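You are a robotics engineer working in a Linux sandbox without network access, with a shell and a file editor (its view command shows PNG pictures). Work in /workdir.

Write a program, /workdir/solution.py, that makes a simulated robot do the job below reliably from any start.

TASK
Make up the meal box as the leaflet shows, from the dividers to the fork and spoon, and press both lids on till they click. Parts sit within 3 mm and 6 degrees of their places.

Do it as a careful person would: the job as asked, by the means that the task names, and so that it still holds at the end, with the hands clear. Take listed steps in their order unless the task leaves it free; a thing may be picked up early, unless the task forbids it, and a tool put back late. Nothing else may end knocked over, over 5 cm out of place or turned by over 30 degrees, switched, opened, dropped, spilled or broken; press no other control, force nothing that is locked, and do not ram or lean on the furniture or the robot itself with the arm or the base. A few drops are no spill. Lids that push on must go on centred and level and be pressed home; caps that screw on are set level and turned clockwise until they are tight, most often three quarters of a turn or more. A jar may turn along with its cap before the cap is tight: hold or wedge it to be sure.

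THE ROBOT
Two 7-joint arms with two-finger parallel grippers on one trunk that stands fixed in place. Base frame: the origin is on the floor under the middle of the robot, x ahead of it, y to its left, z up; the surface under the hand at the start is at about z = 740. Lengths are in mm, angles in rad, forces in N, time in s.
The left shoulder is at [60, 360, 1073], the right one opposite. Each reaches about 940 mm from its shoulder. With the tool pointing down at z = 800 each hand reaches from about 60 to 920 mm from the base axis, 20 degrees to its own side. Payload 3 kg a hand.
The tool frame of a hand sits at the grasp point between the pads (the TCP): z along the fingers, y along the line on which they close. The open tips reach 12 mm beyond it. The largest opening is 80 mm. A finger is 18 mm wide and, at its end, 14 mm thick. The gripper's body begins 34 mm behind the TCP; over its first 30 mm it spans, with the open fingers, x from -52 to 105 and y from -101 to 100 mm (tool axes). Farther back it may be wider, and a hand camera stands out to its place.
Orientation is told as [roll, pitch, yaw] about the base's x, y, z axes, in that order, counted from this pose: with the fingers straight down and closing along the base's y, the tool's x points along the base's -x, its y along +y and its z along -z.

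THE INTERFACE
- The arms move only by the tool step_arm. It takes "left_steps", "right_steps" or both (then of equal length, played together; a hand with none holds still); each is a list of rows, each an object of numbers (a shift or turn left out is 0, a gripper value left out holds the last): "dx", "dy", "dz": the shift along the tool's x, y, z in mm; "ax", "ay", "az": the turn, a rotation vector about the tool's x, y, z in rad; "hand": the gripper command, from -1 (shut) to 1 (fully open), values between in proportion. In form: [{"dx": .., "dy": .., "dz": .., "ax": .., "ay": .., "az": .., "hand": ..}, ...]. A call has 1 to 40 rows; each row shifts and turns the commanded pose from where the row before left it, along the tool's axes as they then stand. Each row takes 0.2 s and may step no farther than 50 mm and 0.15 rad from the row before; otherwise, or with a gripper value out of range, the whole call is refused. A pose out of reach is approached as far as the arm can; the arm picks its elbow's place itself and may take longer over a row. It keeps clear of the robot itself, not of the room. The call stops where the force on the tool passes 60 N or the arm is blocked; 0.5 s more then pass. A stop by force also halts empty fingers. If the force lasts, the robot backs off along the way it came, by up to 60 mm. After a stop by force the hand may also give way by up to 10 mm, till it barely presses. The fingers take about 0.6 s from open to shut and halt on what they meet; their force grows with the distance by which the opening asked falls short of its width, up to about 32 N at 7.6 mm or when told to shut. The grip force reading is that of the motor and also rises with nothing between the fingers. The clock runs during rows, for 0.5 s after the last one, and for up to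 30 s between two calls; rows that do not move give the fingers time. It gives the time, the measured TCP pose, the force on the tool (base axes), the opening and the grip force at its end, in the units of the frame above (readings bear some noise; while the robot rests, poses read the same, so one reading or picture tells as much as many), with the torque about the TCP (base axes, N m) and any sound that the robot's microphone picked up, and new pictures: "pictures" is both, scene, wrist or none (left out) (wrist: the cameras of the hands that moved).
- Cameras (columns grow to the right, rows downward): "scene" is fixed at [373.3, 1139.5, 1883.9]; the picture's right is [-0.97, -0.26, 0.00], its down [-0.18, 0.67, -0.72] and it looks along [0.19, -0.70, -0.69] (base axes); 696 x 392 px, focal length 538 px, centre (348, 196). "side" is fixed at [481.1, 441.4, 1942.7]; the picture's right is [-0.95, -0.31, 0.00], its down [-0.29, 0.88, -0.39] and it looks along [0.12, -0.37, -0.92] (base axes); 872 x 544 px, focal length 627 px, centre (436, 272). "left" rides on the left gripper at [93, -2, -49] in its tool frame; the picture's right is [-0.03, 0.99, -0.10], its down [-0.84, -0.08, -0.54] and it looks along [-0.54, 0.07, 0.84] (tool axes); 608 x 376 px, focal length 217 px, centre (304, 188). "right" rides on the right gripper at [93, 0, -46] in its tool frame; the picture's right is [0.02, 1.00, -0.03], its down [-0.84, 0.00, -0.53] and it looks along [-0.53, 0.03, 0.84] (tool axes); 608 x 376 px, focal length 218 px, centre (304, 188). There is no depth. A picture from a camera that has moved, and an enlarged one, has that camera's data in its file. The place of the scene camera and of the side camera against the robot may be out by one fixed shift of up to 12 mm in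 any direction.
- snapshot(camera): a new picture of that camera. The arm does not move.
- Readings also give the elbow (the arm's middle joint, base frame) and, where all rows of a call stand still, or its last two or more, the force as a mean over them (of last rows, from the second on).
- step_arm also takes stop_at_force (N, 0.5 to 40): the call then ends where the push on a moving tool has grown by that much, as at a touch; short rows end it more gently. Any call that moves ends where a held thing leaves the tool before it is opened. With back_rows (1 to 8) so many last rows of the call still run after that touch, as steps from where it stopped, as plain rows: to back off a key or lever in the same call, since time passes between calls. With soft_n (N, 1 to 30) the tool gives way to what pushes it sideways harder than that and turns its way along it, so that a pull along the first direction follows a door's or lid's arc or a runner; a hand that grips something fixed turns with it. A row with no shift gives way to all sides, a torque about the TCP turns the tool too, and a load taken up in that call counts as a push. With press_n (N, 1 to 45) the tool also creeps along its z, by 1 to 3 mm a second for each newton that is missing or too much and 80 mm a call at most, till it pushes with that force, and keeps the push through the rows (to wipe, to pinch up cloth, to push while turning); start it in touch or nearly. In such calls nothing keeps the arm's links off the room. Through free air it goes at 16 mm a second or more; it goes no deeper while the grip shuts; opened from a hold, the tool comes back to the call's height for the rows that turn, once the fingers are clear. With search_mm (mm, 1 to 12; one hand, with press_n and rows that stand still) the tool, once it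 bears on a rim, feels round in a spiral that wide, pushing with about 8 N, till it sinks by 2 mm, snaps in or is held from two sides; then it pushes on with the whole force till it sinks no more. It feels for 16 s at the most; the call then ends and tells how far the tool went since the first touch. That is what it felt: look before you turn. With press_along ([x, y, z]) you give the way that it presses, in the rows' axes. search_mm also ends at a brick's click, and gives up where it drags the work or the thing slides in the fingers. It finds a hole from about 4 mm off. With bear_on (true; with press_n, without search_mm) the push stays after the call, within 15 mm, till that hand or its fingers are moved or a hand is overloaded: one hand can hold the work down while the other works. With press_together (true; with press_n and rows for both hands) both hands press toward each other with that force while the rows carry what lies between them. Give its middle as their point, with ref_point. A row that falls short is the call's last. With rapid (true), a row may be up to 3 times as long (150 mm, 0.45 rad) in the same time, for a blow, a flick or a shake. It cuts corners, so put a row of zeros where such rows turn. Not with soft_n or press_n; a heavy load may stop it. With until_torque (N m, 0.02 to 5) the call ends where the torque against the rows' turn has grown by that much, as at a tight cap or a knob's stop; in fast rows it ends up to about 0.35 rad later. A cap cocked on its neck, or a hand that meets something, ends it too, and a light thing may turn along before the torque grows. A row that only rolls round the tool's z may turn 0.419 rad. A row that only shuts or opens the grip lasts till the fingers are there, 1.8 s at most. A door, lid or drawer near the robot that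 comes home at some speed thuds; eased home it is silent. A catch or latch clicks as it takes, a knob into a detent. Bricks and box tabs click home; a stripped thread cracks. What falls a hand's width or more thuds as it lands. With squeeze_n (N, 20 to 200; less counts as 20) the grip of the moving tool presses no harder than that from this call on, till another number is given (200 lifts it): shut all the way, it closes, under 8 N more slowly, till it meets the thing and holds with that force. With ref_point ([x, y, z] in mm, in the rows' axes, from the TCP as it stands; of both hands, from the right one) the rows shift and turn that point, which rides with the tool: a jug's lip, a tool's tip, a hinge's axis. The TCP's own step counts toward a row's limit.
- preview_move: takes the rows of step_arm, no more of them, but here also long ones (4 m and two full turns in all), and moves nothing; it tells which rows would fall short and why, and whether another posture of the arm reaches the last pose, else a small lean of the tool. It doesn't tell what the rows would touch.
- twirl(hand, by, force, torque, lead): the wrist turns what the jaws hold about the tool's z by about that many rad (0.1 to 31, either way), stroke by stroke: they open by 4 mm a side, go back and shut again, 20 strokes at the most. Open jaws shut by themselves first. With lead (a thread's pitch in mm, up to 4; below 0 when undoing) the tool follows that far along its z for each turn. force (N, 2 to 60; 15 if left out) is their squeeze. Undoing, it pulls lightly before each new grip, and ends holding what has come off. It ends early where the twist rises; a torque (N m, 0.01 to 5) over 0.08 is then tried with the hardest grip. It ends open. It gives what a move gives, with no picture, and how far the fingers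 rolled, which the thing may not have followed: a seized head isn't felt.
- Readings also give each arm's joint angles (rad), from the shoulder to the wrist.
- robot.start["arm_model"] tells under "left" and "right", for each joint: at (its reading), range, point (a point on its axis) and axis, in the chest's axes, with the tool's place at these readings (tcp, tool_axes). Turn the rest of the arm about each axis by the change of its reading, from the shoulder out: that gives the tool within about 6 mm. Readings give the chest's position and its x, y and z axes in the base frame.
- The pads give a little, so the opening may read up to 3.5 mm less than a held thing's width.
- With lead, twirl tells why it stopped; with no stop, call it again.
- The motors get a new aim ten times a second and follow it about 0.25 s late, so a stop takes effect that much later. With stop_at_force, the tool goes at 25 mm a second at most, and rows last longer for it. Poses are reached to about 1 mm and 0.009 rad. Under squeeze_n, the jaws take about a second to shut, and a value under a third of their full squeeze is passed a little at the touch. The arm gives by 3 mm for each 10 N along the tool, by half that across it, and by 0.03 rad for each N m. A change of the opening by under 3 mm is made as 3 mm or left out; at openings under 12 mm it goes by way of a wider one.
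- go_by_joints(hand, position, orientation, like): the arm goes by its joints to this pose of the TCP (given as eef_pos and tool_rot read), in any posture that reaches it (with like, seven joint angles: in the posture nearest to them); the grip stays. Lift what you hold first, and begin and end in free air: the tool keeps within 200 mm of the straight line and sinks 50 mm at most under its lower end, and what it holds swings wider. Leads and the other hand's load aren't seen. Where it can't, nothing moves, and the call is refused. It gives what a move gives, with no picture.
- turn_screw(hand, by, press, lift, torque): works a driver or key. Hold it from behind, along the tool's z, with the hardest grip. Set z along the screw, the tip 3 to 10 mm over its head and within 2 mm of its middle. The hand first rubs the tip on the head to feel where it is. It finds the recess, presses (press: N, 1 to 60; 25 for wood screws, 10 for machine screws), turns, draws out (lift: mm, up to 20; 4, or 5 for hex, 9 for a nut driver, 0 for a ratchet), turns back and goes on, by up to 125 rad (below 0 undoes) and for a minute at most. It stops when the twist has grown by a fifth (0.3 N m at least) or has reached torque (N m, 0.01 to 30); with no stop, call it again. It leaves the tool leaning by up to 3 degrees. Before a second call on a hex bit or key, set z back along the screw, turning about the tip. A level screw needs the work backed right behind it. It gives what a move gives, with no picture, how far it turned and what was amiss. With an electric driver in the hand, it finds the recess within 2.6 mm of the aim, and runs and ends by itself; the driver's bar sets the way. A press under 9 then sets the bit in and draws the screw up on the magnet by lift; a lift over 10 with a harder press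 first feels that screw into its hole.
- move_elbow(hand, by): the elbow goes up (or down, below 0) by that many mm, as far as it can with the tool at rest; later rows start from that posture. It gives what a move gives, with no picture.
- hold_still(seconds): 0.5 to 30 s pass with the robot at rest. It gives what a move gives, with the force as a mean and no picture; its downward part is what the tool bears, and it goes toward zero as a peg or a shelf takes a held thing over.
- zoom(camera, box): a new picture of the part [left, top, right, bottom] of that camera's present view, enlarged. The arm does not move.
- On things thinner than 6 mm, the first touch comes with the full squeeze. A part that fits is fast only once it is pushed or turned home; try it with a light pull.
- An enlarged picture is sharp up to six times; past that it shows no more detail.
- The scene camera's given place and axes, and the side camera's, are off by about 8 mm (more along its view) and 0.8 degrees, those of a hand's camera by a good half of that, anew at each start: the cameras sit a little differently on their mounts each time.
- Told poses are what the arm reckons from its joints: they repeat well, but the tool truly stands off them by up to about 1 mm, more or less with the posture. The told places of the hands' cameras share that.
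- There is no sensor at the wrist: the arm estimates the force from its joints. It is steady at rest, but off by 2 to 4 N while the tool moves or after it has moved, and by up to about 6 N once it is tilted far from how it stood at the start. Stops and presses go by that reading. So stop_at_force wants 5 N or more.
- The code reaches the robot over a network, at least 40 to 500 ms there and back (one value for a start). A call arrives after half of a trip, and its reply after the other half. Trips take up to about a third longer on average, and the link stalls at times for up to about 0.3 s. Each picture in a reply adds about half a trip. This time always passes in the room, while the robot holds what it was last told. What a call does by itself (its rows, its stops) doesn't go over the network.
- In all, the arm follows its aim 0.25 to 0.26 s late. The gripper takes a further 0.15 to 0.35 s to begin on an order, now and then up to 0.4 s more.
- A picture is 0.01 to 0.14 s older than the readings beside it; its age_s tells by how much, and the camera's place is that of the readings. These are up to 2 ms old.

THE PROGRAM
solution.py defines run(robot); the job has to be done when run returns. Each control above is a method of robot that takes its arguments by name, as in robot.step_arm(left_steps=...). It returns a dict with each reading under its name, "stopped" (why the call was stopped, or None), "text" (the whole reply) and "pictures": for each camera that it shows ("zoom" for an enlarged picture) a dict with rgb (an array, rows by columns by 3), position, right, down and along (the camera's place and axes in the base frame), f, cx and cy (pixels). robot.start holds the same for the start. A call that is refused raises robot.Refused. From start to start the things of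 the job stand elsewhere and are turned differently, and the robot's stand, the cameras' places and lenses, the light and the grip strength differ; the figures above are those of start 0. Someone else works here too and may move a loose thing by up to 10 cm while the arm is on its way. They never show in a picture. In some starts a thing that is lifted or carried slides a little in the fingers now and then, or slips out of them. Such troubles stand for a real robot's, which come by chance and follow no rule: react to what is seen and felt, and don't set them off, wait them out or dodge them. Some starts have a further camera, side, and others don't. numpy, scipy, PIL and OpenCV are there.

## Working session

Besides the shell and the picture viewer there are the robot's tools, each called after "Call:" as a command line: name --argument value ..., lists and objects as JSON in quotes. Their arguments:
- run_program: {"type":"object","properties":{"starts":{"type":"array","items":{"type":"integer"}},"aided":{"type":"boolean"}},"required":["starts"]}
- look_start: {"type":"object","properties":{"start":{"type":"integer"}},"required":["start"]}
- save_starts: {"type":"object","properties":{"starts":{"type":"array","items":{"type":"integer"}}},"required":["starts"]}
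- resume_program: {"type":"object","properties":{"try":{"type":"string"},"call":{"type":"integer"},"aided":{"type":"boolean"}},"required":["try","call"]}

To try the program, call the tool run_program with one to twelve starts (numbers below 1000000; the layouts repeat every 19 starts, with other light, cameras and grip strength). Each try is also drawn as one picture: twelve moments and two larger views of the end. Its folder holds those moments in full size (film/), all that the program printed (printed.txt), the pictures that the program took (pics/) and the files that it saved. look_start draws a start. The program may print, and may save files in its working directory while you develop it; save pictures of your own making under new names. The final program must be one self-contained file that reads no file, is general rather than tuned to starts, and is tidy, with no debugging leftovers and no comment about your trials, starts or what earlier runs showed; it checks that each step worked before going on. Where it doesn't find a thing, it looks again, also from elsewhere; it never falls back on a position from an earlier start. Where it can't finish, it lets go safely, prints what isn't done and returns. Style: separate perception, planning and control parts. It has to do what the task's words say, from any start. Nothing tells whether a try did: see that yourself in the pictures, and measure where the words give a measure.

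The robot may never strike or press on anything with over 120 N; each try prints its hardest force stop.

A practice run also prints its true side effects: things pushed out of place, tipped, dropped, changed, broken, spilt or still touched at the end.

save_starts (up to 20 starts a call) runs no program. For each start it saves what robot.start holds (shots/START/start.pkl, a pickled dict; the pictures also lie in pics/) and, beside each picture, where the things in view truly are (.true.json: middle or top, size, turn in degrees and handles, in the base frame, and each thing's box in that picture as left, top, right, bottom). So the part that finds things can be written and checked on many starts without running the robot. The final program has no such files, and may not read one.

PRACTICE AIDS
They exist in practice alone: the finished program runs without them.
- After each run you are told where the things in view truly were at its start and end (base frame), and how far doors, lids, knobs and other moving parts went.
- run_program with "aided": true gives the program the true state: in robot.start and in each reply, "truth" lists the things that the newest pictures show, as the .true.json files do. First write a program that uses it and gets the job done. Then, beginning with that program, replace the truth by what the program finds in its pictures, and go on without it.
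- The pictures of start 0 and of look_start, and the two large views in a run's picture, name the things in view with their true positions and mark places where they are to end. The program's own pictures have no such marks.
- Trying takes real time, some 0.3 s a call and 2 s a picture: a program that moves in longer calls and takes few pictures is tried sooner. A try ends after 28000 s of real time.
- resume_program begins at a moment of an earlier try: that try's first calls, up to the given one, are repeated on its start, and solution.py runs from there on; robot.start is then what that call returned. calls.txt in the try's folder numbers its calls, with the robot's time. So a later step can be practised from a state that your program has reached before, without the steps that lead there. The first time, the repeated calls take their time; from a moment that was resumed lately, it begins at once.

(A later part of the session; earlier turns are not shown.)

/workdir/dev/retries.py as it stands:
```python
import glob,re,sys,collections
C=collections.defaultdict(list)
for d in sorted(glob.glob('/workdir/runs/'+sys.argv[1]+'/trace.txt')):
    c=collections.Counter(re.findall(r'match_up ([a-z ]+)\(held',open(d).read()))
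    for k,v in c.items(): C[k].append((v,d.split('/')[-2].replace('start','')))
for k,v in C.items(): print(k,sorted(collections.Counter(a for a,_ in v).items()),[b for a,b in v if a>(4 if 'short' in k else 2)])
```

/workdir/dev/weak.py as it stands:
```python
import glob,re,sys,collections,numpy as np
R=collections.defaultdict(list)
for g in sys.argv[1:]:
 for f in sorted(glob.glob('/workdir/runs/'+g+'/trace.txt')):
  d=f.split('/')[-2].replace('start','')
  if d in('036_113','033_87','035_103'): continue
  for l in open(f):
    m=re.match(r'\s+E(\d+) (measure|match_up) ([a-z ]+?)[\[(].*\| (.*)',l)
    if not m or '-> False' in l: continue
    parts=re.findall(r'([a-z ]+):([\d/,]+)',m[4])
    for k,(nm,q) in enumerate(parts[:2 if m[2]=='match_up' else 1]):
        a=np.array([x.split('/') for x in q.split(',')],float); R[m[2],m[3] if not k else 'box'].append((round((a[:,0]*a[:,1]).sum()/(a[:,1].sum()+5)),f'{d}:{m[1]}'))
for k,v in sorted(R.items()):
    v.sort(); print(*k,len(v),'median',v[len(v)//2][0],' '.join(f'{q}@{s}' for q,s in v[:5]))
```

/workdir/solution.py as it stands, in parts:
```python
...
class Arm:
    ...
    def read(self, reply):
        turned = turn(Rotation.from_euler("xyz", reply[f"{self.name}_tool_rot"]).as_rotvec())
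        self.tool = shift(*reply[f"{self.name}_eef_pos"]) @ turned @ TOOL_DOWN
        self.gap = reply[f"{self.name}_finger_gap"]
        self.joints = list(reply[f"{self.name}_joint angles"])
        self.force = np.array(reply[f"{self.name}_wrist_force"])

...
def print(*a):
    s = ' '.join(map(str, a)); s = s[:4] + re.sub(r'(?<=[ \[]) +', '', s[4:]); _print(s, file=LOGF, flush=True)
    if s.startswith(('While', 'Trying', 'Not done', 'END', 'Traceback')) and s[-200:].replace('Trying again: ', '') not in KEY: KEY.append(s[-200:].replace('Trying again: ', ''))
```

View /workdir/runs/038_start136/film.png

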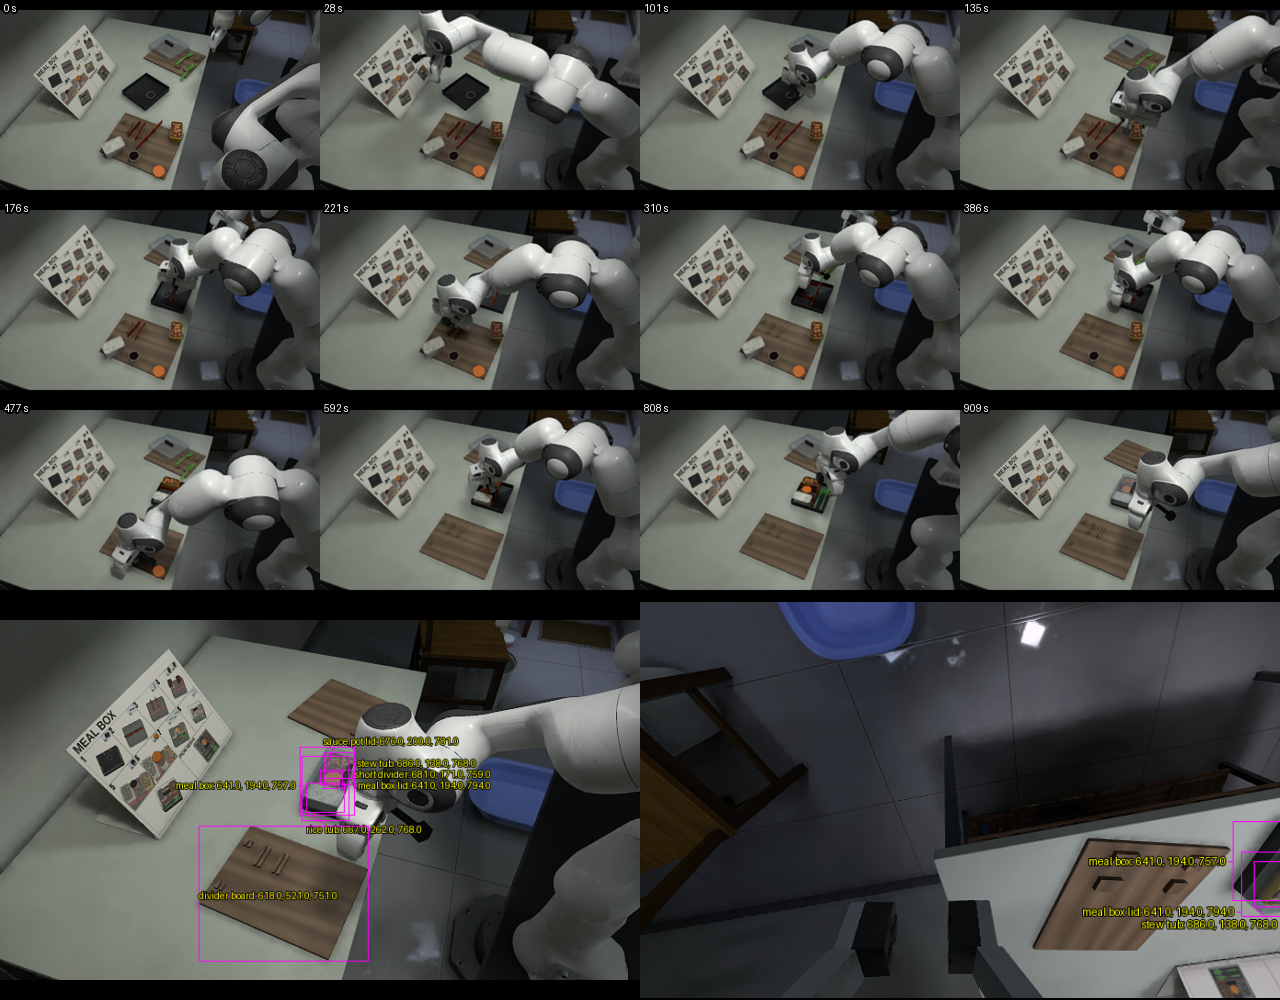

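Call:
run_program --starts '[143,144,145,146,147,148,149,151,264,152,153,154]'

```text
start 143: the program ran to its end; ended at 789 s after 448 calls; force stops 0; side effects: none; picture: runs/039_start143/film.png
truly, at the start (base frame, mm): meal box middle [782.0, 129.0, 761.0], turned 32.0 degrees; long divider middle [762.0, 485.0, 768.0], turned -154.0 degrees; short divider middle [737.0, 391.0, 768.0], turned 105.0 degrees; short divider middle [704.0, 372.0, 768.0], turned 110.0 degrees; rice tub middle [520.0, 291.0, 778.0], turned -140.0 degrees; stew tub middle [569.0, 380.0, 778.0], turned 90.0 degrees; sauce pot middle [653.0, 507.0, 773.0], turned 64.0 degrees; takeaway fork middle [748.0, -162.0, 766.0], turned -97.0 degrees; takeaway spoon middle [645.0, -156.0, 759.0], turned -112.0 degrees; sauce pot lid middle [551.0, 502.0, 762.0], turned -106.0 degrees; meal box lid middle [916.0, -147.0, 784.0], turned 175.0 degrees; meal lid board middle [800.0, -157.0, 754.0], turned -82.0 degrees; divider board middle [639.0, 411.0, 754.0], turned -74.0 degrees
truly, at the end (base frame, mm): meal box middle [680.0, 118.0, 761.0], turned 11.0 degrees; long divider middle [683.0, 101.0, 763.0], turned -169.0 degrees; short divider middle [703.0, 161.0, 763.0], turned 102.0 degrees; short divider middle [642.0, 148.0, 763.0], turned 101.0 degrees; rice tub middle [608.0, 141.0, 773.0], turned -169.0 degrees; stew tub middle [737.0, 168.0, 773.0], turned 11.0 degrees; sauce pot middle [672.0, 154.0, 768.0], turned 58.0 degrees; takeaway fork middle [686.0, 82.0, 756.0], turned 11.0 degrees; takeaway spoon middle [693.0, 47.0, 756.0], turned 11.0 degrees; sauce pot lid middle [672.0, 154.0, 786.0], turned -125.0 degrees; meal box lid middle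 [680.0, 118.0, 800.0], turned -169.0 degrees; divider board middle [639.0, 411.0, 754.0], turned -74.0 degrees
the box is not where it was.
END f[-0.7 0.8] s[-0.9 -0.9] clicks 2 slides [1, 1]
END t 789.1 calls 448 views 173 cpu 93

start 144: the program ran to its end; ended at 922 s after 463 calls; force stops 0; side effects: none; picture: runs/039_start144/film.png
truly, at the start (base frame, mm): meal box middle [818.0, -140.0, 746.0], turned 3.0 degrees; long divider middle [883.0, 135.0, 752.0], turned -52.0 degrees; short divider middle [828.0, 67.0, 752.0], turned 70.0 degrees; short divider middle [773.0, 99.0, 752.0], turned 73.0 degrees; rice tub middle [702.0, 159.0, 761.0], turned 76.0 degrees; stew tub middle [601.0, 18.0, 753.0], turned -51.0 degrees; sauce pot middle [771.0, 241.0, 756.0], turned -30.0 degrees; takeaway fork middle [634.0, -488.0, 756.0], turned 88.0 degrees; takeaway spoon middle [547.0, -551.0, 749.0], turned 54.0 degrees; sauce pot lid middle [617.0, 247.0, 745.0], turned -34.0 degrees; meal box lid middle [794.0, -463.0, 769.0], turned -47.0 degrees; divider board middle [754.0, 151.0, 740.0], turned -107.0 degrees; meal lid board middle [704.0, -488.0, 741.0], turned -92.0 degrees
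truly, at the end (base frame, mm): meal box middle [681.0, -120.0, 746.0], turned 23.0 degrees; long divider middle [687.0, -134.0, 747.0], turned 23.0 degrees; short divider middle [641.0, -99.0, 747.0], turned -67.0 degrees; short divider middle [693.0, -77.0, 747.0], turned -67.0 degrees; rice tub middle [612.0, -112.0, 756.0], turned 23.0 degrees; stew tub middle [723.0, -63.0, 756.0], turned -157.0 degrees; sauce pot middle [666.0, -87.0, 752.0], turned -20.0 degrees; takeaway fork middle [694.0, -151.0, 741.0], turned 24.0 degrees; takeaway spoon middle [706.0, -180.0, 741.0], turned 23.0 degrees; sauce pot lid middle [666.0, -87.0, 768.0], turned -42.0 degrees; meal box lid middle [681.0, -120.0, 782.0], turned 23.0 degrees; meal lid board middle [704.0, -488.0, 741.0], turned -92.0 degrees
truly, parts that move: brown carton back bottom flap turns from 90 (shut) to 0 (open) degrees: 0 at the start, 0 to 0 on the way, 0 at the end
the stew tub slipped out of the fingers.
END f[0.6 -0.1] s[-0.5 0.5] clicks 2 slides [1, 1]
END t 921.5 calls 463 views 173 cpu 83

start 145: the program ran to its end; ended at 883 s after 451 calls; force stops 0; side effects: none; picture: runs/039_start145/film.png
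truly, at the start (base frame, mm): meal box middle [820.0, 125.0, 760.0], turned -33.0 degrees; long divider middle [799.0, 425.0, 766.0], turned 108.0 degrees; short divider middle [767.0, 368.0, 766.0], turned 108.0 degrees; short divider middle [697.0, 339.0, 766.0], turned 109.0 degrees; rice tub middle [585.0, 338.0, 775.0], turned -114.0 degrees; stew tub middle [569.0, 237.0, 775.0], turned -129.0 degrees; sauce pot middle [697.0, 492.0, 770.0], turned -91.0 degrees; takeaway fork middle [771.0, -264.0, 766.0], turned -97.0 degrees; takeaway spoon middle [718.0, -232.0, 765.0], turned 103.0 degrees; sauce pot lid middle [612.0, 499.0, 757.0], turned -75.0 degrees; meal box lid middle [929.0, -329.0, 781.0], turned 156.0 degrees; divider board middle [674.0, 384.0, 753.0], turned -72.0 degrees; meal lid board middle [830.0, -240.0, 754.0], turned -89.0 degrees
truly, at the end (base frame, mm): meal box middle [711.0, 94.0, 760.0], turned -34.0 degrees; long divider middle [702.0, 81.0, 761.0], turned 146.0 degrees; short divider middle [755.0, 107.0, 761.0], turned -124.0 degrees; short divider middle [706.0, 139.0, 761.0], turned -124.0 degrees; rice tub middle [679.0, 157.0, 770.0], turned -33.0 degrees; stew tub middle [781.0, 88.0, 770.0], turned -33.0 degrees; sauce pot middle [730.0, 123.0, 765.0], turned -113.0 degrees; takeaway fork middle [692.0, 66.0, 755.0], turned -34.0 degrees; takeaway spoon middle [674.0, 39.0, 754.0], turned -34.0 degrees; sauce pot lid middle [730.0, 123.0, 782.0], turned -34.0 degrees; meal box lid middle [711.0, 94.0, 796.0], turned 146.0 degrees; divider board middle [674.0, 384.0, 753.0], turned -72.0 degrees
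END f[-0.5 0.1] s[0.2 -0. ] clicks 2 slides [1, 1]
END t 882.7 calls 451 views 171 cpu 85

start 146: the program ran to its end; ended at 993 s after 460 calls; force stops 0; side effects: none; picture: runs/039_start146/film.png
truly, at the start (base frame, mm): meal box middle [760.0, -25.0, 760.0], turned 108.0 degrees; long divider middle [890.0, 308.0, 767.0], turned 77.0 degrees; short divider middle [833.0, 210.0, 767.0], turned 93.0 degrees; short divider middle [764.0, 213.0, 767.0], turned 94.0 degrees; rice tub middle [614.0, 254.0, 777.0], turned 101.0 degrees; stew tub middle [563.0, 146.0, 777.0], turned 119.0 degrees; sauce pot middle [777.0, 368.0, 771.0], turned 123.0 degrees; takeaway fork middle [625.0, -358.0, 769.0], turned 94.0 degrees; takeaway spoon middle [569.0, -301.0, 761.0], turned 101.0 degrees; sauce pot lid middle [674.0, 436.0, 750.0], turned 86.0 degrees; meal box lid middle [834.0, -297.0, 783.0], turned 48.0 degrees; meal lid board middle [705.0, -349.0, 753.0], turned -84.0 degrees; divider board middle [723.0, 258.0, 753.0], turned -86.0 degrees
truly, at the end (base frame, mm): meal box middle [687.0, -44.0, 760.0], turned 108.0 degrees; long divider middle [704.0, -38.0, 761.0], turned -72.0 degrees; short divider middle [660.0, -86.0, 761.0], turned -162.0 degrees; short divider middle [641.0, -26.0, 761.0], turned -162.0 degrees; rice tub middle [671.0, -121.0, 771.0], turned 108.0 degrees; stew tub middle [630.0, 8.0, 771.0], turned 108.0 degrees; sauce pot middle [650.0, -55.0, 766.0], turned 66.0 degrees; takeaway fork middle [722.0, -33.0, 754.0], turned 108.0 degrees; takeaway spoon middle [757.0, -21.0, 754.0], turned 108.0 degrees; sauce pot lid middle [650.0, -55.0, 785.0], turned 40.0 degrees; meal box lid middle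 [687.0, -44.0, 799.0], turned 108.0 degrees; meal lid board middle [708.0, -349.0, 753.0], turned -84.0 degrees; divider board middle [723.0, 258.0, 753.0], turned -86.0 degrees
END f[0.3 0.9] s[0.1 -0.4] clicks 2 slides [1, 1]
END t 992.4 calls 460 views 175 cpu 88

start 147: the program ran to its end; ended at 763 s after 444 calls; force stops 0; side effects: none; picture: runs/039_start147/film.png
truly, at the start (base frame, mm): meal box middle [780.0, -85.0, 745.0], turned -3.0 degrees; long divider middle [887.0, 297.0, 752.0], turned 93.0 degrees; short divider middle [842.0, 251.0, 752.0], turned 93.0 degrees; short divider middle [775.0, 261.0, 752.0], turned 81.0 degrees; rice tub middle [615.0, 377.0, 761.0], turned -136.0 degrees; stew tub middle [657.0, 147.0, 757.0], turned 82.0 degrees; sauce pot middle [810.0, 372.0, 756.0], turned -103.0 degrees; takeaway fork middle [723.0, -374.0, 753.0], turned -82.0 degrees; takeaway spoon middle [640.0, -441.0, 742.0], turned -71.0 degrees; sauce pot lid middle [689.0, 365.0, 746.0], turned 52.0 degrees; meal box lid middle [926.0, -394.0, 767.0], turned -180.0 degrees; meal lid board middle [802.0, -375.0, 739.0], turned -85.0 degrees; divider board middle [758.0, 290.0, 739.0], turned -87.0 degrees
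truly, at the end (base frame, mm): meal box middle [692.0, -65.0, 745.0], turned -3.0 degrees; long divider middle [691.0, -81.0, 747.0], turned -3.0 degrees; short divider middle [723.0, -33.0, 747.0], turned 87.0 degrees; short divider middle [666.0, -30.0, 747.0], turned -93.0 degrees; rice tub middle [633.0, -28.0, 756.0], turned 176.0 degrees; stew tub middle [754.0, -34.0, 756.0], turned 177.0 degrees; sauce pot middle [692.0, -31.0, 751.0], turned -104.0 degrees; takeaway fork middle [690.0, -99.0, 741.0], turned -3.0 degrees; takeaway spoon middle [689.0, -130.0, 740.0], turned -3.0 degrees; sauce pot lid middle [692.0, -31.0, 768.0], turned 53.0 degrees; meal box lid middle [692.0, -65.0, 781.0], turned 177.0 degrees; meal lid board middle [796.0, -377.0, 739.0], turned -85.0 degrees; divider board middle [759.0, 290.0, 739.0], turned -87.0 degrees
END f[0.4 -0.7] s[0.5 -0.2] clicks 2 slides [1, 1]
END t 763.0 calls 444 views 166 cpu 85

start 148: the program ran to its end; ended at 817 s after 447 calls; force stops 0; side effects: none; picture: runs/039_start148/film.png
truly, at the start (base frame, mm): meal box middle [745.0, 16.0, 759.0], turned -153.0 degrees; long divider middle [861.0, 355.0, 766.0], turned 108.0 degrees; short divider middle [844.0, 282.0, 766.0], turned 109.0 degrees; short divider middle [764.0, 273.0, 766.0], turned 114.0 degrees; rice tub middle [613.0, 172.0, 775.0], turned -61.0 degrees; stew tub middle [656.0, 280.0, 775.0], turned -86.0 degrees; sauce pot middle [584.0, 416.0, 761.0], turned 11.0 degrees; takeaway fork middle [663.0, -304.0, 769.0], turned -102.0 degrees; takeaway spoon middle [607.0, -296.0, 769.0], turned -98.0 degrees; sauce pot lid middle [716.0, 434.0, 759.0], turned -25.0 degrees; meal box lid middle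 [843.0, -320.0, 783.0], turned -75.0 degrees; meal lid board middle [728.0, -313.0, 753.0], turned -98.0 degrees; divider board middle [730.0, 313.0, 752.0], turned -72.0 degrees
truly, at the end (base frame, mm): meal box middle [685.0, -3.0, 759.0], turned -164.0 degrees; long divider middle [680.0, 13.0, 760.0], turned -164.0 degrees; short divider middle [666.0, -46.0, 760.0], turned 107.0 degrees; short divider middle [724.0, -29.0, 760.0], turned 107.0 degrees; rice tub middle [757.0, -20.0, 770.0], turned 16.0 degrees; stew tub middle [634.0, -56.0, 770.0], turned -163.0 degrees; sauce pot middle [696.0, -37.0, 765.0], turned 13.0 degrees; takeaway fork middle [675.0, 31.0, 754.0], turned -163.0 degrees; takeaway spoon middle [666.0, 63.0, 754.0], turned -163.0 degrees; sauce pot lid middle [696.0, -37.0, 783.0], turned -23.0 degrees; meal box lid middle [685.0, -3.0, 797.0], turned 16.0 degrees; meal lid board middle [728.0, -312.0, 753.0], turned -98.0 degrees; divider board middle [729.0, 313.0, 752.0], turned -72.0 degrees
END f[-0.1 0.8] s[0. 0.9] clicks 2 slides [1, 1]
END t 816.8 calls 447 views 167 cpu 92

start 149: the program ran to its end; ended at 806 s after 464 calls; force stops 0; side effects: none; picture: runs/039_start149/film.png
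truly, at the start (base frame, mm): meal box middle [800.0, 33.0, 750.0], turned 12.0 degrees; long divider middle [790.0, 357.0, 757.0], turned 17.0 degrees; short divider middle [807.0, 278.0, 757.0], turned 99.0 degrees; short divider middle [736.0, 259.0, 757.0], turned 103.0 degrees; rice tub middle [620.0, 193.0, 767.0], turned 15.0 degrees; stew tub middle [601.0, 303.0, 767.0], turned 91.0 degrees; sauce pot middle [601.0, 370.0, 762.0], turned 76.0 degrees; takeaway fork middle [678.0, -229.0, 760.0], turned -103.0 degrees; takeaway spoon middle [575.0, -201.0, 742.0], turned -102.0 degrees; sauce pot lid middle [520.0, 444.0, 741.0], turned -30.0 degrees; meal box lid middle [840.0, -320.0, 774.0], turned -52.0 degrees; meal lid board middle [750.0, -245.0, 744.0], turned -103.0 degrees; divider board middle [710.0, 311.0, 743.0], turned -81.0 degrees
truly, at the end (base frame, mm): meal box middle [745.0, 24.0, 750.0], turned 11.0 degrees; long divider middle [749.0, 7.0, 752.0], turned 11.0 degrees; short divider middle [769.0, 67.0, 752.0], turned 101.0 degrees; short divider middle [707.0, 55.0, 752.0], turned 102.0 degrees; rice tub middle [672.0, 49.0, 762.0], turned 11.0 degrees; stew tub middle [804.0, 75.0, 762.0], turned 11.0 degrees; sauce pot middle [738.0, 62.0, 757.0], turned 76.0 degrees; takeaway fork middle [753.0, -13.0, 745.0], turned 11.0 degrees; takeaway spoon middle [758.0, -47.0, 745.0], turned 12.0 degrees; sauce pot lid middle [738.0, 62.0, 775.0], turned -17.0 degrees; meal box lid middle [745.0, 24.0, 790.0], turned 11.0 degrees; divider board middle [710.0, 311.0, 743.0], turned -81.0 degrees; meal lid board middle [750.0, -245.0, 744.0], turned -103.0 degrees
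the box is not where it was.
the stew tub slipped out of the fingers.
END f[0.7 -0.1] s[-0.7 -0.2] clicks 2 slides [1, 1]
END t 805.5 calls 464 views 179 cpu 101

start 151: the program ran to its end; ended at 821 s after 437 calls; force stops 0; side effects: none; picture: runs/039_start151/film.png
truly, at the start (base frame, mm): meal box middle [762.0, 123.0, 763.0], turned 5.0 degrees; long divider middle [763.0, 451.0, 769.0], turned -58.0 degrees; short divider middle [730.0, 366.0, 769.0], turned 96.0 degrees; short divider middle [692.0, 340.0, 769.0], turned 101.0 degrees; rice tub middle [530.0, 384.0, 778.0], turned 161.0 degrees; stew tub middle [591.0, 290.0, 778.0], turned -159.0 degrees; sauce pot middle [663.0, 557.0, 765.0], turned -57.0 degrees; takeaway fork middle [668.0, -236.0, 773.0], turned -62.0 degrees; takeaway spoon middle [600.0, -263.0, 769.0], turned 102.0 degrees; sauce pot lid middle [569.0, 559.0, 755.0], turned 127.0 degrees; meal box lid middle [849.0, -114.0, 784.0], turned 150.0 degrees; divider board middle [666.0, 380.0, 757.0], turned -82.0 degrees; meal lid board middle [737.0, -205.0, 758.0], turned -64.0 degrees
truly, at the end (base frame, mm): meal box middle [687.0, 114.0, 763.0], turned 5.0 degrees; long divider middle [689.0, 99.0, 764.0], turned 5.0 degrees; short divider middle [657.0, 145.0, 764.0], turned 95.0 degrees; short divider middle [712.0, 150.0, 764.0], turned 95.0 degrees; rice tub middle [627.0, 144.0, 773.0], turned 4.0 degrees; stew tub middle [743.0, 153.0, 773.0], turned -175.0 degrees; sauce pot middle [686.0, 148.0, 769.0], turned -51.0 degrees; takeaway fork middle [689.0, 81.0, 758.0], turned 4.0 degrees; takeaway spoon middle [693.0, 51.0, 758.0], turned 5.0 degrees; sauce pot lid middle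 [686.0, 148.0, 785.0], turned 118.0 degrees; meal box lid middle [687.0, 114.0, 798.0], turned -175.0 degrees; divider board middle [666.0, 380.0, 757.0], turned -82.0 degrees; meal lid board middle [737.0, -205.0, 758.0], turned -64.0 degrees
END f[0.9 -0.1] s[1.5 -0.4] clicks 2 slides [1, 1]
END t 821.1 calls 437 views 171 cpu 82

start 264: the program ran to its end; ended at 839 s after 485 calls; force stops 0; side effects: none; picture: runs/039_start264/film.png
truly, at the start (base frame, mm): meal box middle [754.0, -52.0, 757.0], turned -83.0 degrees; long divider middle [839.0, 457.0, 761.0], turned 98.0 degrees; short divider middle [819.0, 265.0, 763.0], turned 76.0 degrees; short divider middle [776.0, 293.0, 763.0], turned 70.0 degrees; rice tub middle [697.0, 307.0, 772.0], turned 97.0 degrees; stew tub middle [595.0, 200.0, 768.0], turned -12.0 degrees; sauce pot middle [754.0, 420.0, 767.0], turned -51.0 degrees; takeaway fork middle [650.0, -307.0, 763.0], turned -81.0 degrees; takeaway spoon middle [855.0, -180.0, 747.0], turned 156.0 degrees; sauce pot lid middle [612.0, 421.0, 754.0], turned 127.0 degrees; meal box lid middle [797.0, -404.0, 779.0], turned -86.0 degrees; meal lid board middle [734.0, -319.0, 752.0], turned -95.0 degrees; divider board middle [764.0, 324.0, 751.0], turned -96.0 degrees
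truly, at the end (base frame, mm): meal box middle [697.0, -11.0, 757.0], turned -83.0 degrees; long divider middle [682.0, -13.0, 758.0], turned 97.0 degrees; short divider middle [727.0, 21.0, 758.0], turned 8.0 degrees; short divider middle [735.0, -34.0, 758.0], turned -172.0 degrees; rice tub middle [723.0, 52.0, 767.0], turned 98.0 degrees; stew tub middle [739.0, -64.0, 767.0], turned -83.0 degrees; sauce pot middle [730.0, -6.0, 763.0], turned -130.0 degrees; takeaway fork middle [666.0, -14.0, 752.0], turned -82.0 degrees; takeaway spoon middle [634.0, -19.0, 752.0], turned -82.0 degrees; sauce pot lid middle [730.0, -6.0, 779.0], turned 80.0 degrees; meal box lid middle [697.0, -11.0, 792.0], turned 97.0 degrees; meal lid board middle [734.0, -319.0, 752.0], turned -95.0 degrees; divider board middle [764.0, 324.0, 751.0], turned -96.0 degrees
the pot lid is not where it was.
the spoon had to be slid clear first.
END f[-0.7 0.9] s[0.1 0.6] clicks 2 slides [1, 1]
END t 838.9 calls 485 views 178 cpu 85

start 152: the program ran to its end; ended at 877 s after 432 calls; force stops 0; side effects: none; picture: runs/039_start152/film.png
truly, at the start (base frame, mm): meal box middle [695.0, -69.0, 755.0], turned -15.0 degrees; long divider middle [903.0, 163.0, 761.0], turned -98.0 degrees; short divider middle [837.0, 213.0, 761.0], turned 77.0 degrees; short divider middle [786.0, 215.0, 761.0], turned 98.0 degrees; rice tub middle [700.0, 270.0, 771.0], turned -153.0 degrees; stew tub middle [655.0, 162.0, 771.0], turned 42.0 degrees; sauce pot middle [774.0, 347.0, 766.0], turned 79.0 degrees; takeaway fork middle [652.0, -331.0, 764.0], turned -87.0 degrees; takeaway spoon middle [539.0, -355.0, 745.0], turned -101.0 degrees; sauce pot lid middle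 [661.0, 408.0, 752.0], turned -114.0 degrees; meal box lid middle [782.0, -345.0, 778.0], turned 98.0 degrees; divider board middle [781.0, 260.0, 748.0], turned -99.0 degrees; meal lid board middle [709.0, -332.0, 749.0], turned -96.0 degrees
truly, at the end (base frame, mm): meal box middle [688.0, -12.0, 755.0], turned -6.0 degrees; long divider middle [687.0, -29.0, 756.0], turned -6.0 degrees; short divider middle [662.0, 26.0, 756.0], turned -95.0 degrees; short divider middle [721.0, 20.0, 756.0], turned 85.0 degrees; rice tub middle [630.0, 30.0, 766.0], turned 174.0 degrees; stew tub middle [755.0, 18.0, 766.0], turned -6.0 degrees; sauce pot middle [691.0, 25.0, 761.0], turned 73.0 degrees; takeaway fork middle [685.0, -46.0, 749.0], turned -6.0 degrees; takeaway spoon middle [682.0, -80.0, 749.0], turned -6.0 degrees; sauce pot lid middle [691.0, 25.0, 778.0], turned -57.0 degrees; meal box lid middle [688.0, -12.0, 792.0], turned 174.0 degrees; meal lid board middle [712.0, -332.0, 749.0], turned -96.0 degrees; divider board middle [782.0, 260.0, 748.0], turned -99.0 degrees
END f[-0.4 0.7] s[1. -0.4] clicks 2 slides [1, 1]
END t 876.3 calls 432 views 166 cpu 82

start 153: the program ran to its end; ended at 915 s after 446 calls; force stops 0; side effects: none; picture: runs/039_start153/film.png
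truly, at the start (base frame, mm): meal box middle [801.0, 61.0, 759.0], turned -118.0 degrees; long divider middle [868.0, 415.0, 766.0], turned 94.0 degrees; short divider middle [811.0, 358.0, 766.0], turned 94.0 degrees; short divider middle [746.0, 361.0, 766.0], turned 91.0 degrees; rice tub middle [682.0, 361.0, 775.0], turned 19.0 degrees; stew tub middle [637.0, 240.0, 771.0], turned -59.0 degrees; sauce pot middle [782.0, 462.0, 770.0], turned -149.0 degrees; takeaway fork middle [705.0, -254.0, 768.0], turned -78.0 degrees; takeaway spoon middle [639.0, -255.0, 768.0], turned 92.0 degrees; sauce pot lid middle [646.0, 479.0, 759.0], turned 133.0 degrees; meal box lid middle [873.0, -288.0, 782.0], turned -11.0 degrees; meal lid board middle [770.0, -249.0, 753.0], turned -80.0 degrees
truly, at the end (base frame, mm): meal box middle [723.0, 60.0, 759.0], turned -118.0 degrees; long divider middle [709.0, 68.0, 761.0], turned -118.0 degrees; short divider middle [741.0, 18.0, 761.0], turned 152.0 degrees; short divider middle [768.0, 70.0, 761.0], turned 152.0 degrees; rice tub middle [783.0, 98.0, 770.0], turned 61.0 degrees; stew tub middle [726.0, -11.0, 770.0], turned -118.0 degrees; sauce pot middle [754.0, 44.0, 765.0], turned -99.0 degrees; takeaway fork middle [693.0, 76.0, 754.0], turned -118.0 degrees; takeaway spoon middle [664.0, 91.0, 754.0], turned -117.0 degrees; sauce pot lid middle [754.0, 44.0, 782.0], turned 165.0 degrees; meal box lid middle [723.0, 60.0, 796.0], turned 62.0 degrees; divider board middle [724.0, 397.0, 753.0], turned -86.0 degrees; meal lid board middle [770.0, -249.0, 753.0], turned -80.0 degrees
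END f[0.1 0.2] s[0.3 -0. ] clicks 2 slides [1, 1]
END t 915.3 calls 446 views 167 cpu 89

start 154: the program ran to its end; ended at 756 s after 436 calls; force stops 0; side effects: none; picture: runs/039_start154/film.png
truly, at the start (base frame, mm): meal box middle [812.0, 186.0, 763.0], turned 63.0 degrees; long divider middle [709.0, 565.0, 770.0], turned -57.0 degrees; short divider middle [755.0, 415.0, 770.0], turned 100.0 degrees; short divider middle [704.0, 407.0, 770.0], turned 100.0 degrees; rice tub middle [564.0, 361.0, 780.0], turned -63.0 degrees; stew tub middle [525.0, 473.0, 780.0], turned -145.0 degrees; sauce pot middle [652.0, 461.0, 774.0], turned -159.0 degrees; takeaway fork middle [702.0, -159.0, 768.0], turned 116.0 degrees; takeaway spoon middle [617.0, -261.0, 757.0], turned 140.0 degrees; sauce pot lid middle [595.0, 621.0, 754.0], turned -11.0 degrees; meal box lid middle [900.0, -120.0, 787.0], turned 3.0 degrees; meal lid board middle [762.0, -151.0, 756.0], turned -77.0 degrees; divider board middle [660.0, 446.0, 756.0], turned -80.0 degrees
truly, at the end (base frame, mm): meal box middle [666.0, 117.0, 763.0], turned 33.0 degrees; long divider middle [676.0, 103.0, 765.0], turned 33.0 degrees; short divider middle [620.0, 132.0, 765.0], turned 123.0 degrees; short divider middle [672.0, 165.0, 765.0], turned 123.0 degrees; rice tub middle [590.0, 113.0, 774.0], turned -147.0 degrees; stew tub middle [701.0, 184.0, 774.0], turned -147.0 degrees; sauce pot middle [647.0, 149.0, 769.0], turned -139.0 degrees; takeaway fork middle [685.0, 87.0, 758.0], turned 33.0 degrees; takeaway spoon middle [704.0, 58.0, 758.0], turned 33.0 degrees; sauce pot lid middle [647.0, 149.0, 787.0], turned -9.0 degrees; meal box lid middle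 [666.0, 117.0, 801.0], turned 33.0 degrees; divider board middle [660.0, 446.0, 756.0], turned -80.0 degrees
END f[-0.3 0.9] s[-0.1 0.1] clicks 2 slides [1, 1]
END t 756.4 calls 436 views 167 cpu 85
```

```bash
cd /workdir; diff -r src src_038 && echo same; ls -d runs/039* | wc -l; cd dev; python3 retries.py '039*'; python3 weak.py '039*' | cut -c1-110; cat build.py
```

```text
same
12
long divider [(1, 12)] []
short divider [(2, 11), (3, 1)] []
rice tub [(1, 12)] []
stew tub [(1, 12)] []
sauce pot [(1, 9), (2, 3)] []
pot lid [(1, 11), (2, 1)] []
fork [(1, 12)] []
spoon [(1, 12)] []
box lid [(1, 12)] []
match_up box 125 median 95 65@039_154:91 68@039_143:82 69@039_143:95 69@039_154:69 73@039_149:76
match_up box lid 12 median 95 74@039_145:93 77@039_154:91 87@039_153:91 93@039_143:95 93@039_151:93
match_up fork 12 median 88 74@039_143:73 74@039_145:71 75@039_148:69 77@039_152:68 78@039_147:68
match_up long divider 12 median 97 95@039_144:21 95@039_147:21 96@039_146:21 97@039_143:25 97@039_145:21
match_up pot lid 13 median 96 92@039_151:62 93@039_145:60 93@039_264:64 95@039_145:62 95@039_146:64
match_up rice tub 12 median 84 63@039_153:42 64@039_264:42 76@039_146:44 82@039_144:42 82@039_145:42
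match_up sauce pot 15 median 93 79@039_147:53 84@039_148:54 87@039_151:54 89@039_144:58 89@039_146:58
match_up short divider 25 median 97 94@039_144:35 94@039_145:35 95@039_153:28 95@039_153:35 97@039_143:32
match_up spoon 12 median 94 57@039_152:77 74@039_153:78 76@039_143:82 77@039_148:78 82@039_149:85
match_up stew tub 12 median 89 83@039_149:53 87@039_143:52 88@039_145:48 89@039_147:47 89@039_151:48
measure box 217 median 89 8@039_149:102 15@039_143:99 16@039_153:95 17@039_144:99 17@039_145:97
measure box lid 36 median 96 90@039_264:95 92@039_152:95 94@039_144:97 94@039_147:95 94@039_151:95
measure fork 48 median 89 79@039_154:71 80@039_154:74 81@039_147:84 81@039_152:70 82@039_144:75
measure long divider 24 median 91 84@039_151:24 85@039_146:24 85@039_148:18 87@039_143:28 87@039_153:24
measure pot lid 37 median 98 84@039_149:64 89@039_144:61 92@039_146:61 92@039_148:57 93@039_145:57
measure rice tub 24 median 97 94@039_143:48 95@039_143:43 95@039_153:39 95@039_154:44 96@039_144:39
measure sauce pot 24 median 96 87@039_146:53 87@039_148:51 89@039_264:51 93@039_143:60 93@039_144:55
measure short divider 48 median 94 74@039_144:32 74@039_154:25 75@039_147:31 75@039_154:32 76@039_143:36
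measure spoon 49 median 90 79@039_149:94 80@039_146:87 80@039_149:82 81@039_152:86 81@039_154:87
measure stew tub 26 median 97 93@039_152:44 94@039_143:54 95@039_146:47 95@039_146:52 96@039_143:49
import glob,sys
s=''.join(open(f).read() for f in sorted(glob.glob('/workdir/src/*.py')))
for extra in sys.argv[1:]: s+='\n\n'+open(extra).read()
open('/workdir/solution.py','w').write(s); compile(s,'solution.py','exec'); print(len(s.splitlines()),'lines')
```

```bash
cd /workdir && cat src/00_geometry.py | head -50; cat src/40_control.py
```

```text
"""Makes up the meal box of the leaflet with a two-armed robot.

Parts of this file: geometry, shapes, perception, planning, control and the job itself.
Lengths are in mm, angles in rad, forces in N; poses are 4 x 4 matrices in the base frame.
"""
import collections
import functools
import itertools
from dataclasses import dataclass, field, replace

import cv2
import numpy as np
from scipy.spatial import ConvexHull
from scipy.spatial.distance import cdist
from scipy.spatial.transform import Rotation


# ======================================================================================
# Geometry
# ======================================================================================

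X, Y, Z = np.eye(3)
TOOL_DOWN = np.diag([-1.0, 1.0, -1.0, 1.0])
ROUND_ABOUT = np.arange(24) * np.pi / 12
norm = np.linalg.norm
inv = np.linalg.inv


def shift(x=0.0, y=0.0, z=0.0):
    pose = np.eye(4)
    pose[:3, 3] = x, y, z
    return pose


def turn(vector):
    pose = np.eye(4)
    pose[:3, :3] = cv2.Rodrigues(np.asarray(vector, float))[0]
    return pose


def rotvec(pose):
    return Rotation.from_matrix(pose[:3, :3]).as_rotvec()


def nudge(step):
    """The pose change for a shift (first three numbers) and a rotation vector (last three)."""
    return shift(*step[:3]) @ turn(step[3:6])


def difference(a, b):


# ======================================================================================
# Control: moving the arms, gripping, feeling and taking pictures
# ======================================================================================

class Mishap(Exception):
    """A step went wrong in a way that another attempt may mend."""


class Arm:
    def __init__(self, name, start):
        self.name = name
        chest = np.array(start["chest position"]) + start["arm_model"][name]["point"][0] @ np.array(start["chest axes"])
        self.reach = Reach(chest, 1 if name == "left" else -1)
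        self.read(start)
        self.aim, self.easy_joints = self.tool, self.joints
        self.mount = Mount(inv(self.tool) @ camera_pose(start["pictures"][name]))
        self.load = self.held_gap = None
        self.stuck = False              # whether its joints have kept it from following a route

    def read(self, reply):
        turned = turn(Rotation.from_euler("xyz", reply[f"{self.name}_tool_rot"]).as_rotvec())
        self.tool = shift(*reply[f"{self.name}_eef_pos"]) @ turned @ TOOL_DOWN
        self.gap = reply[f"{self.name}_finger_gap"]
        self.joints = list(reply[f"{self.name}_joint angles"])
        self.force = np.array(reply[f"{self.name}_wrist_force"])

    def hold(self, thing, grip, pose):
        """Notes that a thing is held in a grip, for which the tool was meant to be at this pose."""
        thing.pose = shift(*difference(self.tool, pose)[:3] * (1, 0, 1)) @ inv(grip.settled)
        thing.holder, self.load, self.held_gap = self.name, thing, min(self.gap, grip.width)

    def unload(self):
        """Notes that the load is no longer held, and returns it."""
        thing, self.load = self.load, None
        thing.pose, thing.holder = self.tool @ thing.pose, None
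        return thing

    @property
    def lag(self):
        """How far the tool is from its aim; a turn counts by what it does 100 mm out."""
        error = difference(self.aim, self.tool)
        return max(norm(error[:3]), 100 * norm(error[3:]))

    @property
    def wound(self):
        """Whether it should change to an easy posture, and may: no load that could spill is swung about."""
        return (self.stuck or abs(self.joints[2]) > 1.0) and (not self.load or self.load.kind in DIVIDERS + CUTLERY)

    @property
    def rest(self):
        return tool_pose(*self.reach.rest)


def camera_pose(picture):
    axes = np.stack([picture["right"], picture["down"], picture["along"]], axis=1)
    return shift(*picture["position"]) @ turn(Rotation.from_matrix(axes).as_rotvec())


class Driver:
    """Turns tool poses into calls of the robot and keeps track of both arms."""
    ROWS = 40
    COLUMNS = "dx", "dy", "dz", "ax", "ay", "az"
    GIVE = 0.3          # mm for each newton along the tool
    HARDEST_PUSH = 45.0

    def __init__(self, robot):
        self.robot = robot
        self.arms = {name: Arm(name, robot.start) for name in ("left", "right")}
        self.clicks = 0

    def call(self, name, **arguments):
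        """Calls one of the robot's controls and listens for a lid's click."""
        try:
            reply = getattr(self.robot, name)(**arguments)
        except self.robot.Refused as refusal:
            for arm in self.arms.values():
                arm.aim = arm.tool
            raise Mishap(f"the robot refused a call ({refusal})") from refusal
        self.clicks += any(word in str(reply.get("heard")) for word in ("snap", "click"))
        return reply

    def other(self, arm):
        return next(other for other in self.arms.values() if other is not arm)

    def play(self, paths, gap=None, still=0, **options):
        """Moves each arm through its poses, together. Returns why the robot stopped early, or None."""
        count = max(map(len, paths.values())) + still
        grip = {} if gap is None else {"hand": float(np.clip(gap / 40 - 1, -1, 1))}
        rows = {}
        for arm, path in paths.items():
            poses = [arm.aim] + list(path)
            poses += poses[-1:] * (count - len(path))
            rows[f"{arm.name}_steps"] = [dict(zip(self.COLUMNS, difference(a, b).tolist()), **grip)
                                         for a, b in zip(poses, poses[1:])]
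            arm.aim = poses[-1]
        for first in range(0, count, self.ROWS):
            batch = {key: value[first:first + self.ROWS] for key, value in rows.items()}
            reply = self.call("step_arm", **batch, **options)
            if reply["stopped"]:
                break
        for arm in self.arms.values():
            arm.read(reply)
            if arm in paths and reply["stopped"]:
                arm.aim = arm.tool
        for arm in self.arms.values():
            self.check_load(arm, arm in paths and "left the tool" in str(reply["stopped"]))
        return reply["stopped"]

    def move(self, routes, stride=45.0, gap=None, still=0, again=True):
        """Moves arms through free air along their routes; one that ends off its aim tries again from where it is."""
        paths = {}
        for arm, route in routes.items():
            stops = [arm.aim] + list(route)
            paths[arm] = [pose for a, b in zip(stops, stops[1:]) if not np.allclose(a, b)
                          for pose in arm.reach.line(a, b, stride)] or route
        stopped = self.play(paths, gap, still)
        if not stopped and any(arm.lag > 3 for arm in routes):
            stopped = self.play({arm: [] for arm in routes}, still=3)
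        short = [arm for arm in routes if stopped or arm.lag > (3 if again else 5)]
        for arm in short:
            arm.aim = arm.tool
        if short and again and not stopped:
            self.move({arm: routes[arm][-1:] for arm in short}, stride, still=3, again=False)
        elif short:
            short[0].stuck = not stopped
            raise Mishap(f"the {short[0].name} arm did not get through ({stopped or 'it fell short'})")

    def unwind(self, arm):
        """Takes an arm from free air to its rest by its joints, ending in an easy posture."""
        arm.stuck = False
        arm.read(self.call("go_by_joints", hand=arm.name, position=arm.rest[:3, 3].tolist(), orientation=[0, 0, 0],
                           like=arm.easy_joints))
        arm.aim = arm.rest
        if arm.lag > 2:
            arm.aim = arm.tool
        self.check_load(arm, False)

    def settle(self, arm, pose, stride=15.0):
        """Goes straight to a pose and, once at rest, takes out any error that remains."""
        self.move({arm: [pose]}, stride, still=3)
        if arm.lag > 1.1:
            self.play({arm: [pose @ nudge(0.7 * difference(arm.tool, pose))]}, still=2)
            arm.aim = pose

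    def feel(self, arm, pose, stride=2.5, force=8.0):
        """Creeps from where the tool truly is to a pose unless it meets something; returns the way that is left."""
        start, change = arm.aim, difference(arm.tool, pose)
        way, origin = (pose - arm.tool)[:3, 3], arm.tool[:3, 3]
        count = int(np.ceil(max(norm(way) / stride, norm(change[3:]) / 0.05, 1)))
        path = [start @ nudge(change * (k + 1) / count) for k in range(count)]
        stopped = self.play({arm: path}, still=1, stop_at_force=force)
        share = (arm.tool[:3, 3] - origin) @ way / max(way @ way, 1e-6)
        if stopped:
            arm.aim = start @ nudge(change * np.clip(share, 0, 1))
        return norm(way) * (1 - share)

    def press(self, arm, force, seconds=2.0):
        """Bears straight down with this force and lifts off; going deeper adds what the robot's own push lacks."""
        start, own = arm.aim, min(force, self.HARDEST_PUSH)
        self.play({arm: []}, still=int(seconds * 5), press_n=own, press_along=(-start[2, :3]).tolist())
        arm.aim = at_height(start, arm.tool[2, 3] - self.GIVE * max(arm.force[2], 0))
        if force > own:
            deeper = raised(arm.aim, -self.GIVE * np.clip(force - arm.force[2], 0, force))
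            self.play({arm: arm.reach.line(arm.aim, deeper, 0.8)}, still=3)
        self.play({arm: arm.reach.line(arm.aim, raised(start, 15), 10)}, still=3)
        arm.aim = arm.tool

    def wipe(self, arm, change, depth):
        """From a touch, aims this much deeper, makes a level change of pose (base frame) and lifts off."""
        goal = change @ arm.tool
        self.play({arm: [at_height(arm.aim, arm.tool[2, 3] - depth)]}, still=1)
        self.feel(arm, at_height(goal, arm.tool[2, 3]), 1.5, 15)
        self.play({arm: [raised(arm.aim, height) for height in (2, 5, 10, 20, 35)]}, still=3)
        arm.aim = arm.tool

    def set_gap(self, arm, gap, force=200):
        """Takes the fingers to a gap, squeezing what they meet with at most this force."""
        self.play({arm: []}, gap, still=4, squeeze_n=force)

    def narrow(self, arm, gap):
        """Leaves the fingers slack near a gap: they go by whole millimetres and squeeze if asked for less."""
        self.set_gap(arm, arm.gap - round(arm.gap - gap) + 0.25)

    @staticmethod
    def check_load(arm, felt_going):
        if arm.load and (felt_going or arm.gap < arm.held_gap - min(4.0, 0.6 * arm.held_gap)):
            thing = arm.unload()
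            thing.lost = True
            raise Mishap(f"the {thing.kind.name} slipped out of the fingers")

    def view(self, arm, picture):
        tools = {name: other.tool for name, other in self.arms.items()}
        return View(picture["rgb"], picture["f"], np.array([picture["cx"], picture["cy"]]) - 0.5, arm.name, arm.mount,
                    {**tools, arm.name: camera_pose(picture) @ inv(arm.mount.told)},
                    {name: other.gap for name, other in self.arms.items()})

    def look(self, arm, points=None, margin=15.0):
        """A picture from the arm's camera: all of it, or enlarged to these points and a margin round them."""
        whole = self.robot.start["pictures"][arm.name]
        size = np.array(whole["rgb"].shape[1::-1])
        local = np.zeros((0, 3)) if points is None else apply(inv(arm.tool @ arm.mount.pose), points)
        local = local[local[:, 2] > 10]
        if len(local):
            pixels = (whole["cx"], whole["cy"]) + whole["f"] * local[:, :2] / local[:, 2:]
            spare = whole["f"] * margin / local[:, 2:]
            low, high = np.clip((pixels - spare).min(0), 0, size), np.clip((pixels + spare).max(0), 0, size)
            half = size / 2 * max(((high - low) / size).max(), 1 / 6)
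            if half[0] < 0.45 * size[0]:
                middle = np.clip((low + high) / 2, half, size - half)
                box = np.clip(np.r_[middle - half, middle + half], 0, np.tile(size, 2)).tolist()
                return self.view(arm, self.call("zoom", camera=arm.name, box=box)["pictures"]["zoom"])
        return self.view(arm, self.call("snapshot", camera=arm.name)["pictures"][arm.name])
```

```bash
cd /workdir && python3 dev/build.py && (python3 -m pyflakes solution.py 2>&1 | head); python3 - <<'E'
import ast,re,collections
s=open('/workdir/solution.py').read(); t=ast.parse(s)
words=collections.Counter(re.findall(r'\w+',s))
names=[]
for n in ast.walk(t):
    if isinstance(n,(ast.FunctionDef,ast.ClassDef)): names.append(n.name)
    if isinstance(n,ast.Attribute) and isinstance(n.ctx,ast.Store): names.append(n.attr)
for n in t.body:
    if isinstance(n,ast.Assign): names+=[x.id for tg in n.targets for x in ast.walk(tg) if isinstance(x,ast.Name)]
print('unused',sorted({n for n in names if words[n]<2}))
for f in ast.walk(t):
    if isinstance(f,ast.FunctionDef):
        loads={x.id for x in ast.walk(f) if isinstance(x,ast.Name) and isinstance(x.ctx,ast.Load)}
        st={x.id for x in ast.walk(f) if isinstance(x,ast.Name) and isinstance(x.ctx,ast.Store)}|{a.arg for a in f.args.args}
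        u=st-loads-{'_','self'}
        if u: print(f.name,u)
        if f.end_lineno-f.lineno>45: print('long',f.name,f.end_lineno-f.lineno)
E
grep -n -i "truth\|open(\|pickle\|imwrite\|debug\|TODO\|start [0-9]\|earlier run\|sleep" solution.py; grep -n "print(" solution.py; awk 'length>120' solution.py; grep -n "#" solution.py | grep -v "# ---\|# ===" | cut -c1-150
```

```text
2416 lines
python3.13: No module named pyflakes
unused []
long fit 50
920:                block = self.footprint(corner[:2] + corners)
933:    def footprint(self, corners):
1416:        free &= 1 - world.footprint(apply(thing.frame(), thing.kind.body.corners))
2382:                print(f"Trying again: {mishap}.")
2410:        print(f"Not done: {', '.join(step.kind.name for step in STEPS[len(job.world.seated):])}; {reason}.")
2416:            print(f"While taking the hands clear, {mishap}.")
19:# Geometry
109:# Shapes: the parts at their nominal size (origin at the middle of the foot) and the hand
203:    folds: int = 1                      # how many times it looks the same in one turn about z; 0 if round
204:    faces: tuple = (np.eye(4),)         # the ways in which it can lie on a level surface
205:    scales: bool = True                 # whether it shares the size factor of the set
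206:    opaque: Body = None                 # what blocks the view, if not the whole body
336:# The hand in its tool frame; a finger has its own frame, with the pad's face at y = 0.
352:# Perception: things, pictures, and fitting the one to the other
358:    pose: np.ndarray                    # in the base frame, or in the tool frame of its holder
361:    lost: bool = False                  # whether it has left this pose and has to be searched for
528:# For each tone: what is added to red, green and blue before taking their logarithms, and its measure from these.
538:# The things before which an outline of a tone does not stand out.
710:COARSE = (7, 5, 4, 3, 2, 1.5, 1, 0.7)           # how far from an outline its edges are sought, round by round
712:SURE, LIKELY = 0.85, 0.6                        # the merit from which on a find is believed: at once, at a second look
713:PLAY = (1, 1, 0.3, 0.005, 0.005, 0.02)          # the leeway of a part in the box against the box
848:        self.seated = []                # the parts that have been seen to sit in their places
849:        self.snags = []                 # where fingertips met something that was not seen
1071:# Planning: reach, clearance, grips, routes and viewpoints
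1137:    tool: np.ndarray            # the tool's pose in the thing's frame as the fingers close
1138:    settled: np.ndarray         # the same once the thing has come to lie flat against the pads
1141:    gap: float = 0.0            # how far the fingers stay apart, if they are not to squeeze
1229:AWKWARD, HOPELESS = 30.0, 60.0      # the costs from which on a pose is better avoided, and of no use
1283:    give = 1.5 + max(0.0, world.ground(thing.skin).min() - thing.skin[:, 2].min())      # the tips may touch the ground
1393:    skin = thing.skin + 3 * Z - 0.2 * np.outer((thing.skin - thing.middle) @ across, across)    # it may graze things
1469:SAG = 16.0      # how far a load may slide down in the fingers unnoticed
1647:# Control: moving the arms, gripping, feeling and taking pictures
1663:        self.stuck = False              # whether its joints have kept it from following a route
1708:    GIVE = 0.3          # mm for each newton along the tool
1861:# The job
1870:    entry: float = 28.0         # how far above its seat the part may first touch anything
1872:    catch: float = 0.0          # how far above its seat a lid stands before it clicks
1873:    margins: tuple = (2.5, 2.5)     # how far it may be seen off its seat, along and across; more where walls guide it
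1887:# Where the left hand looks the table over from (x, y, height over the table, yaw, pitch); the right mirrors it.
1894:# Where, round its measured seat, a part is tried after it has failed to go in.
1910:        self.touches = collections.Counter()    # how often each part has been pressed or slid since it was set down
2320:        trust = (0.4, 1, 1) if thing.kind in CUTLERY else 1        # the roll of a narrow thing hardly shows
```

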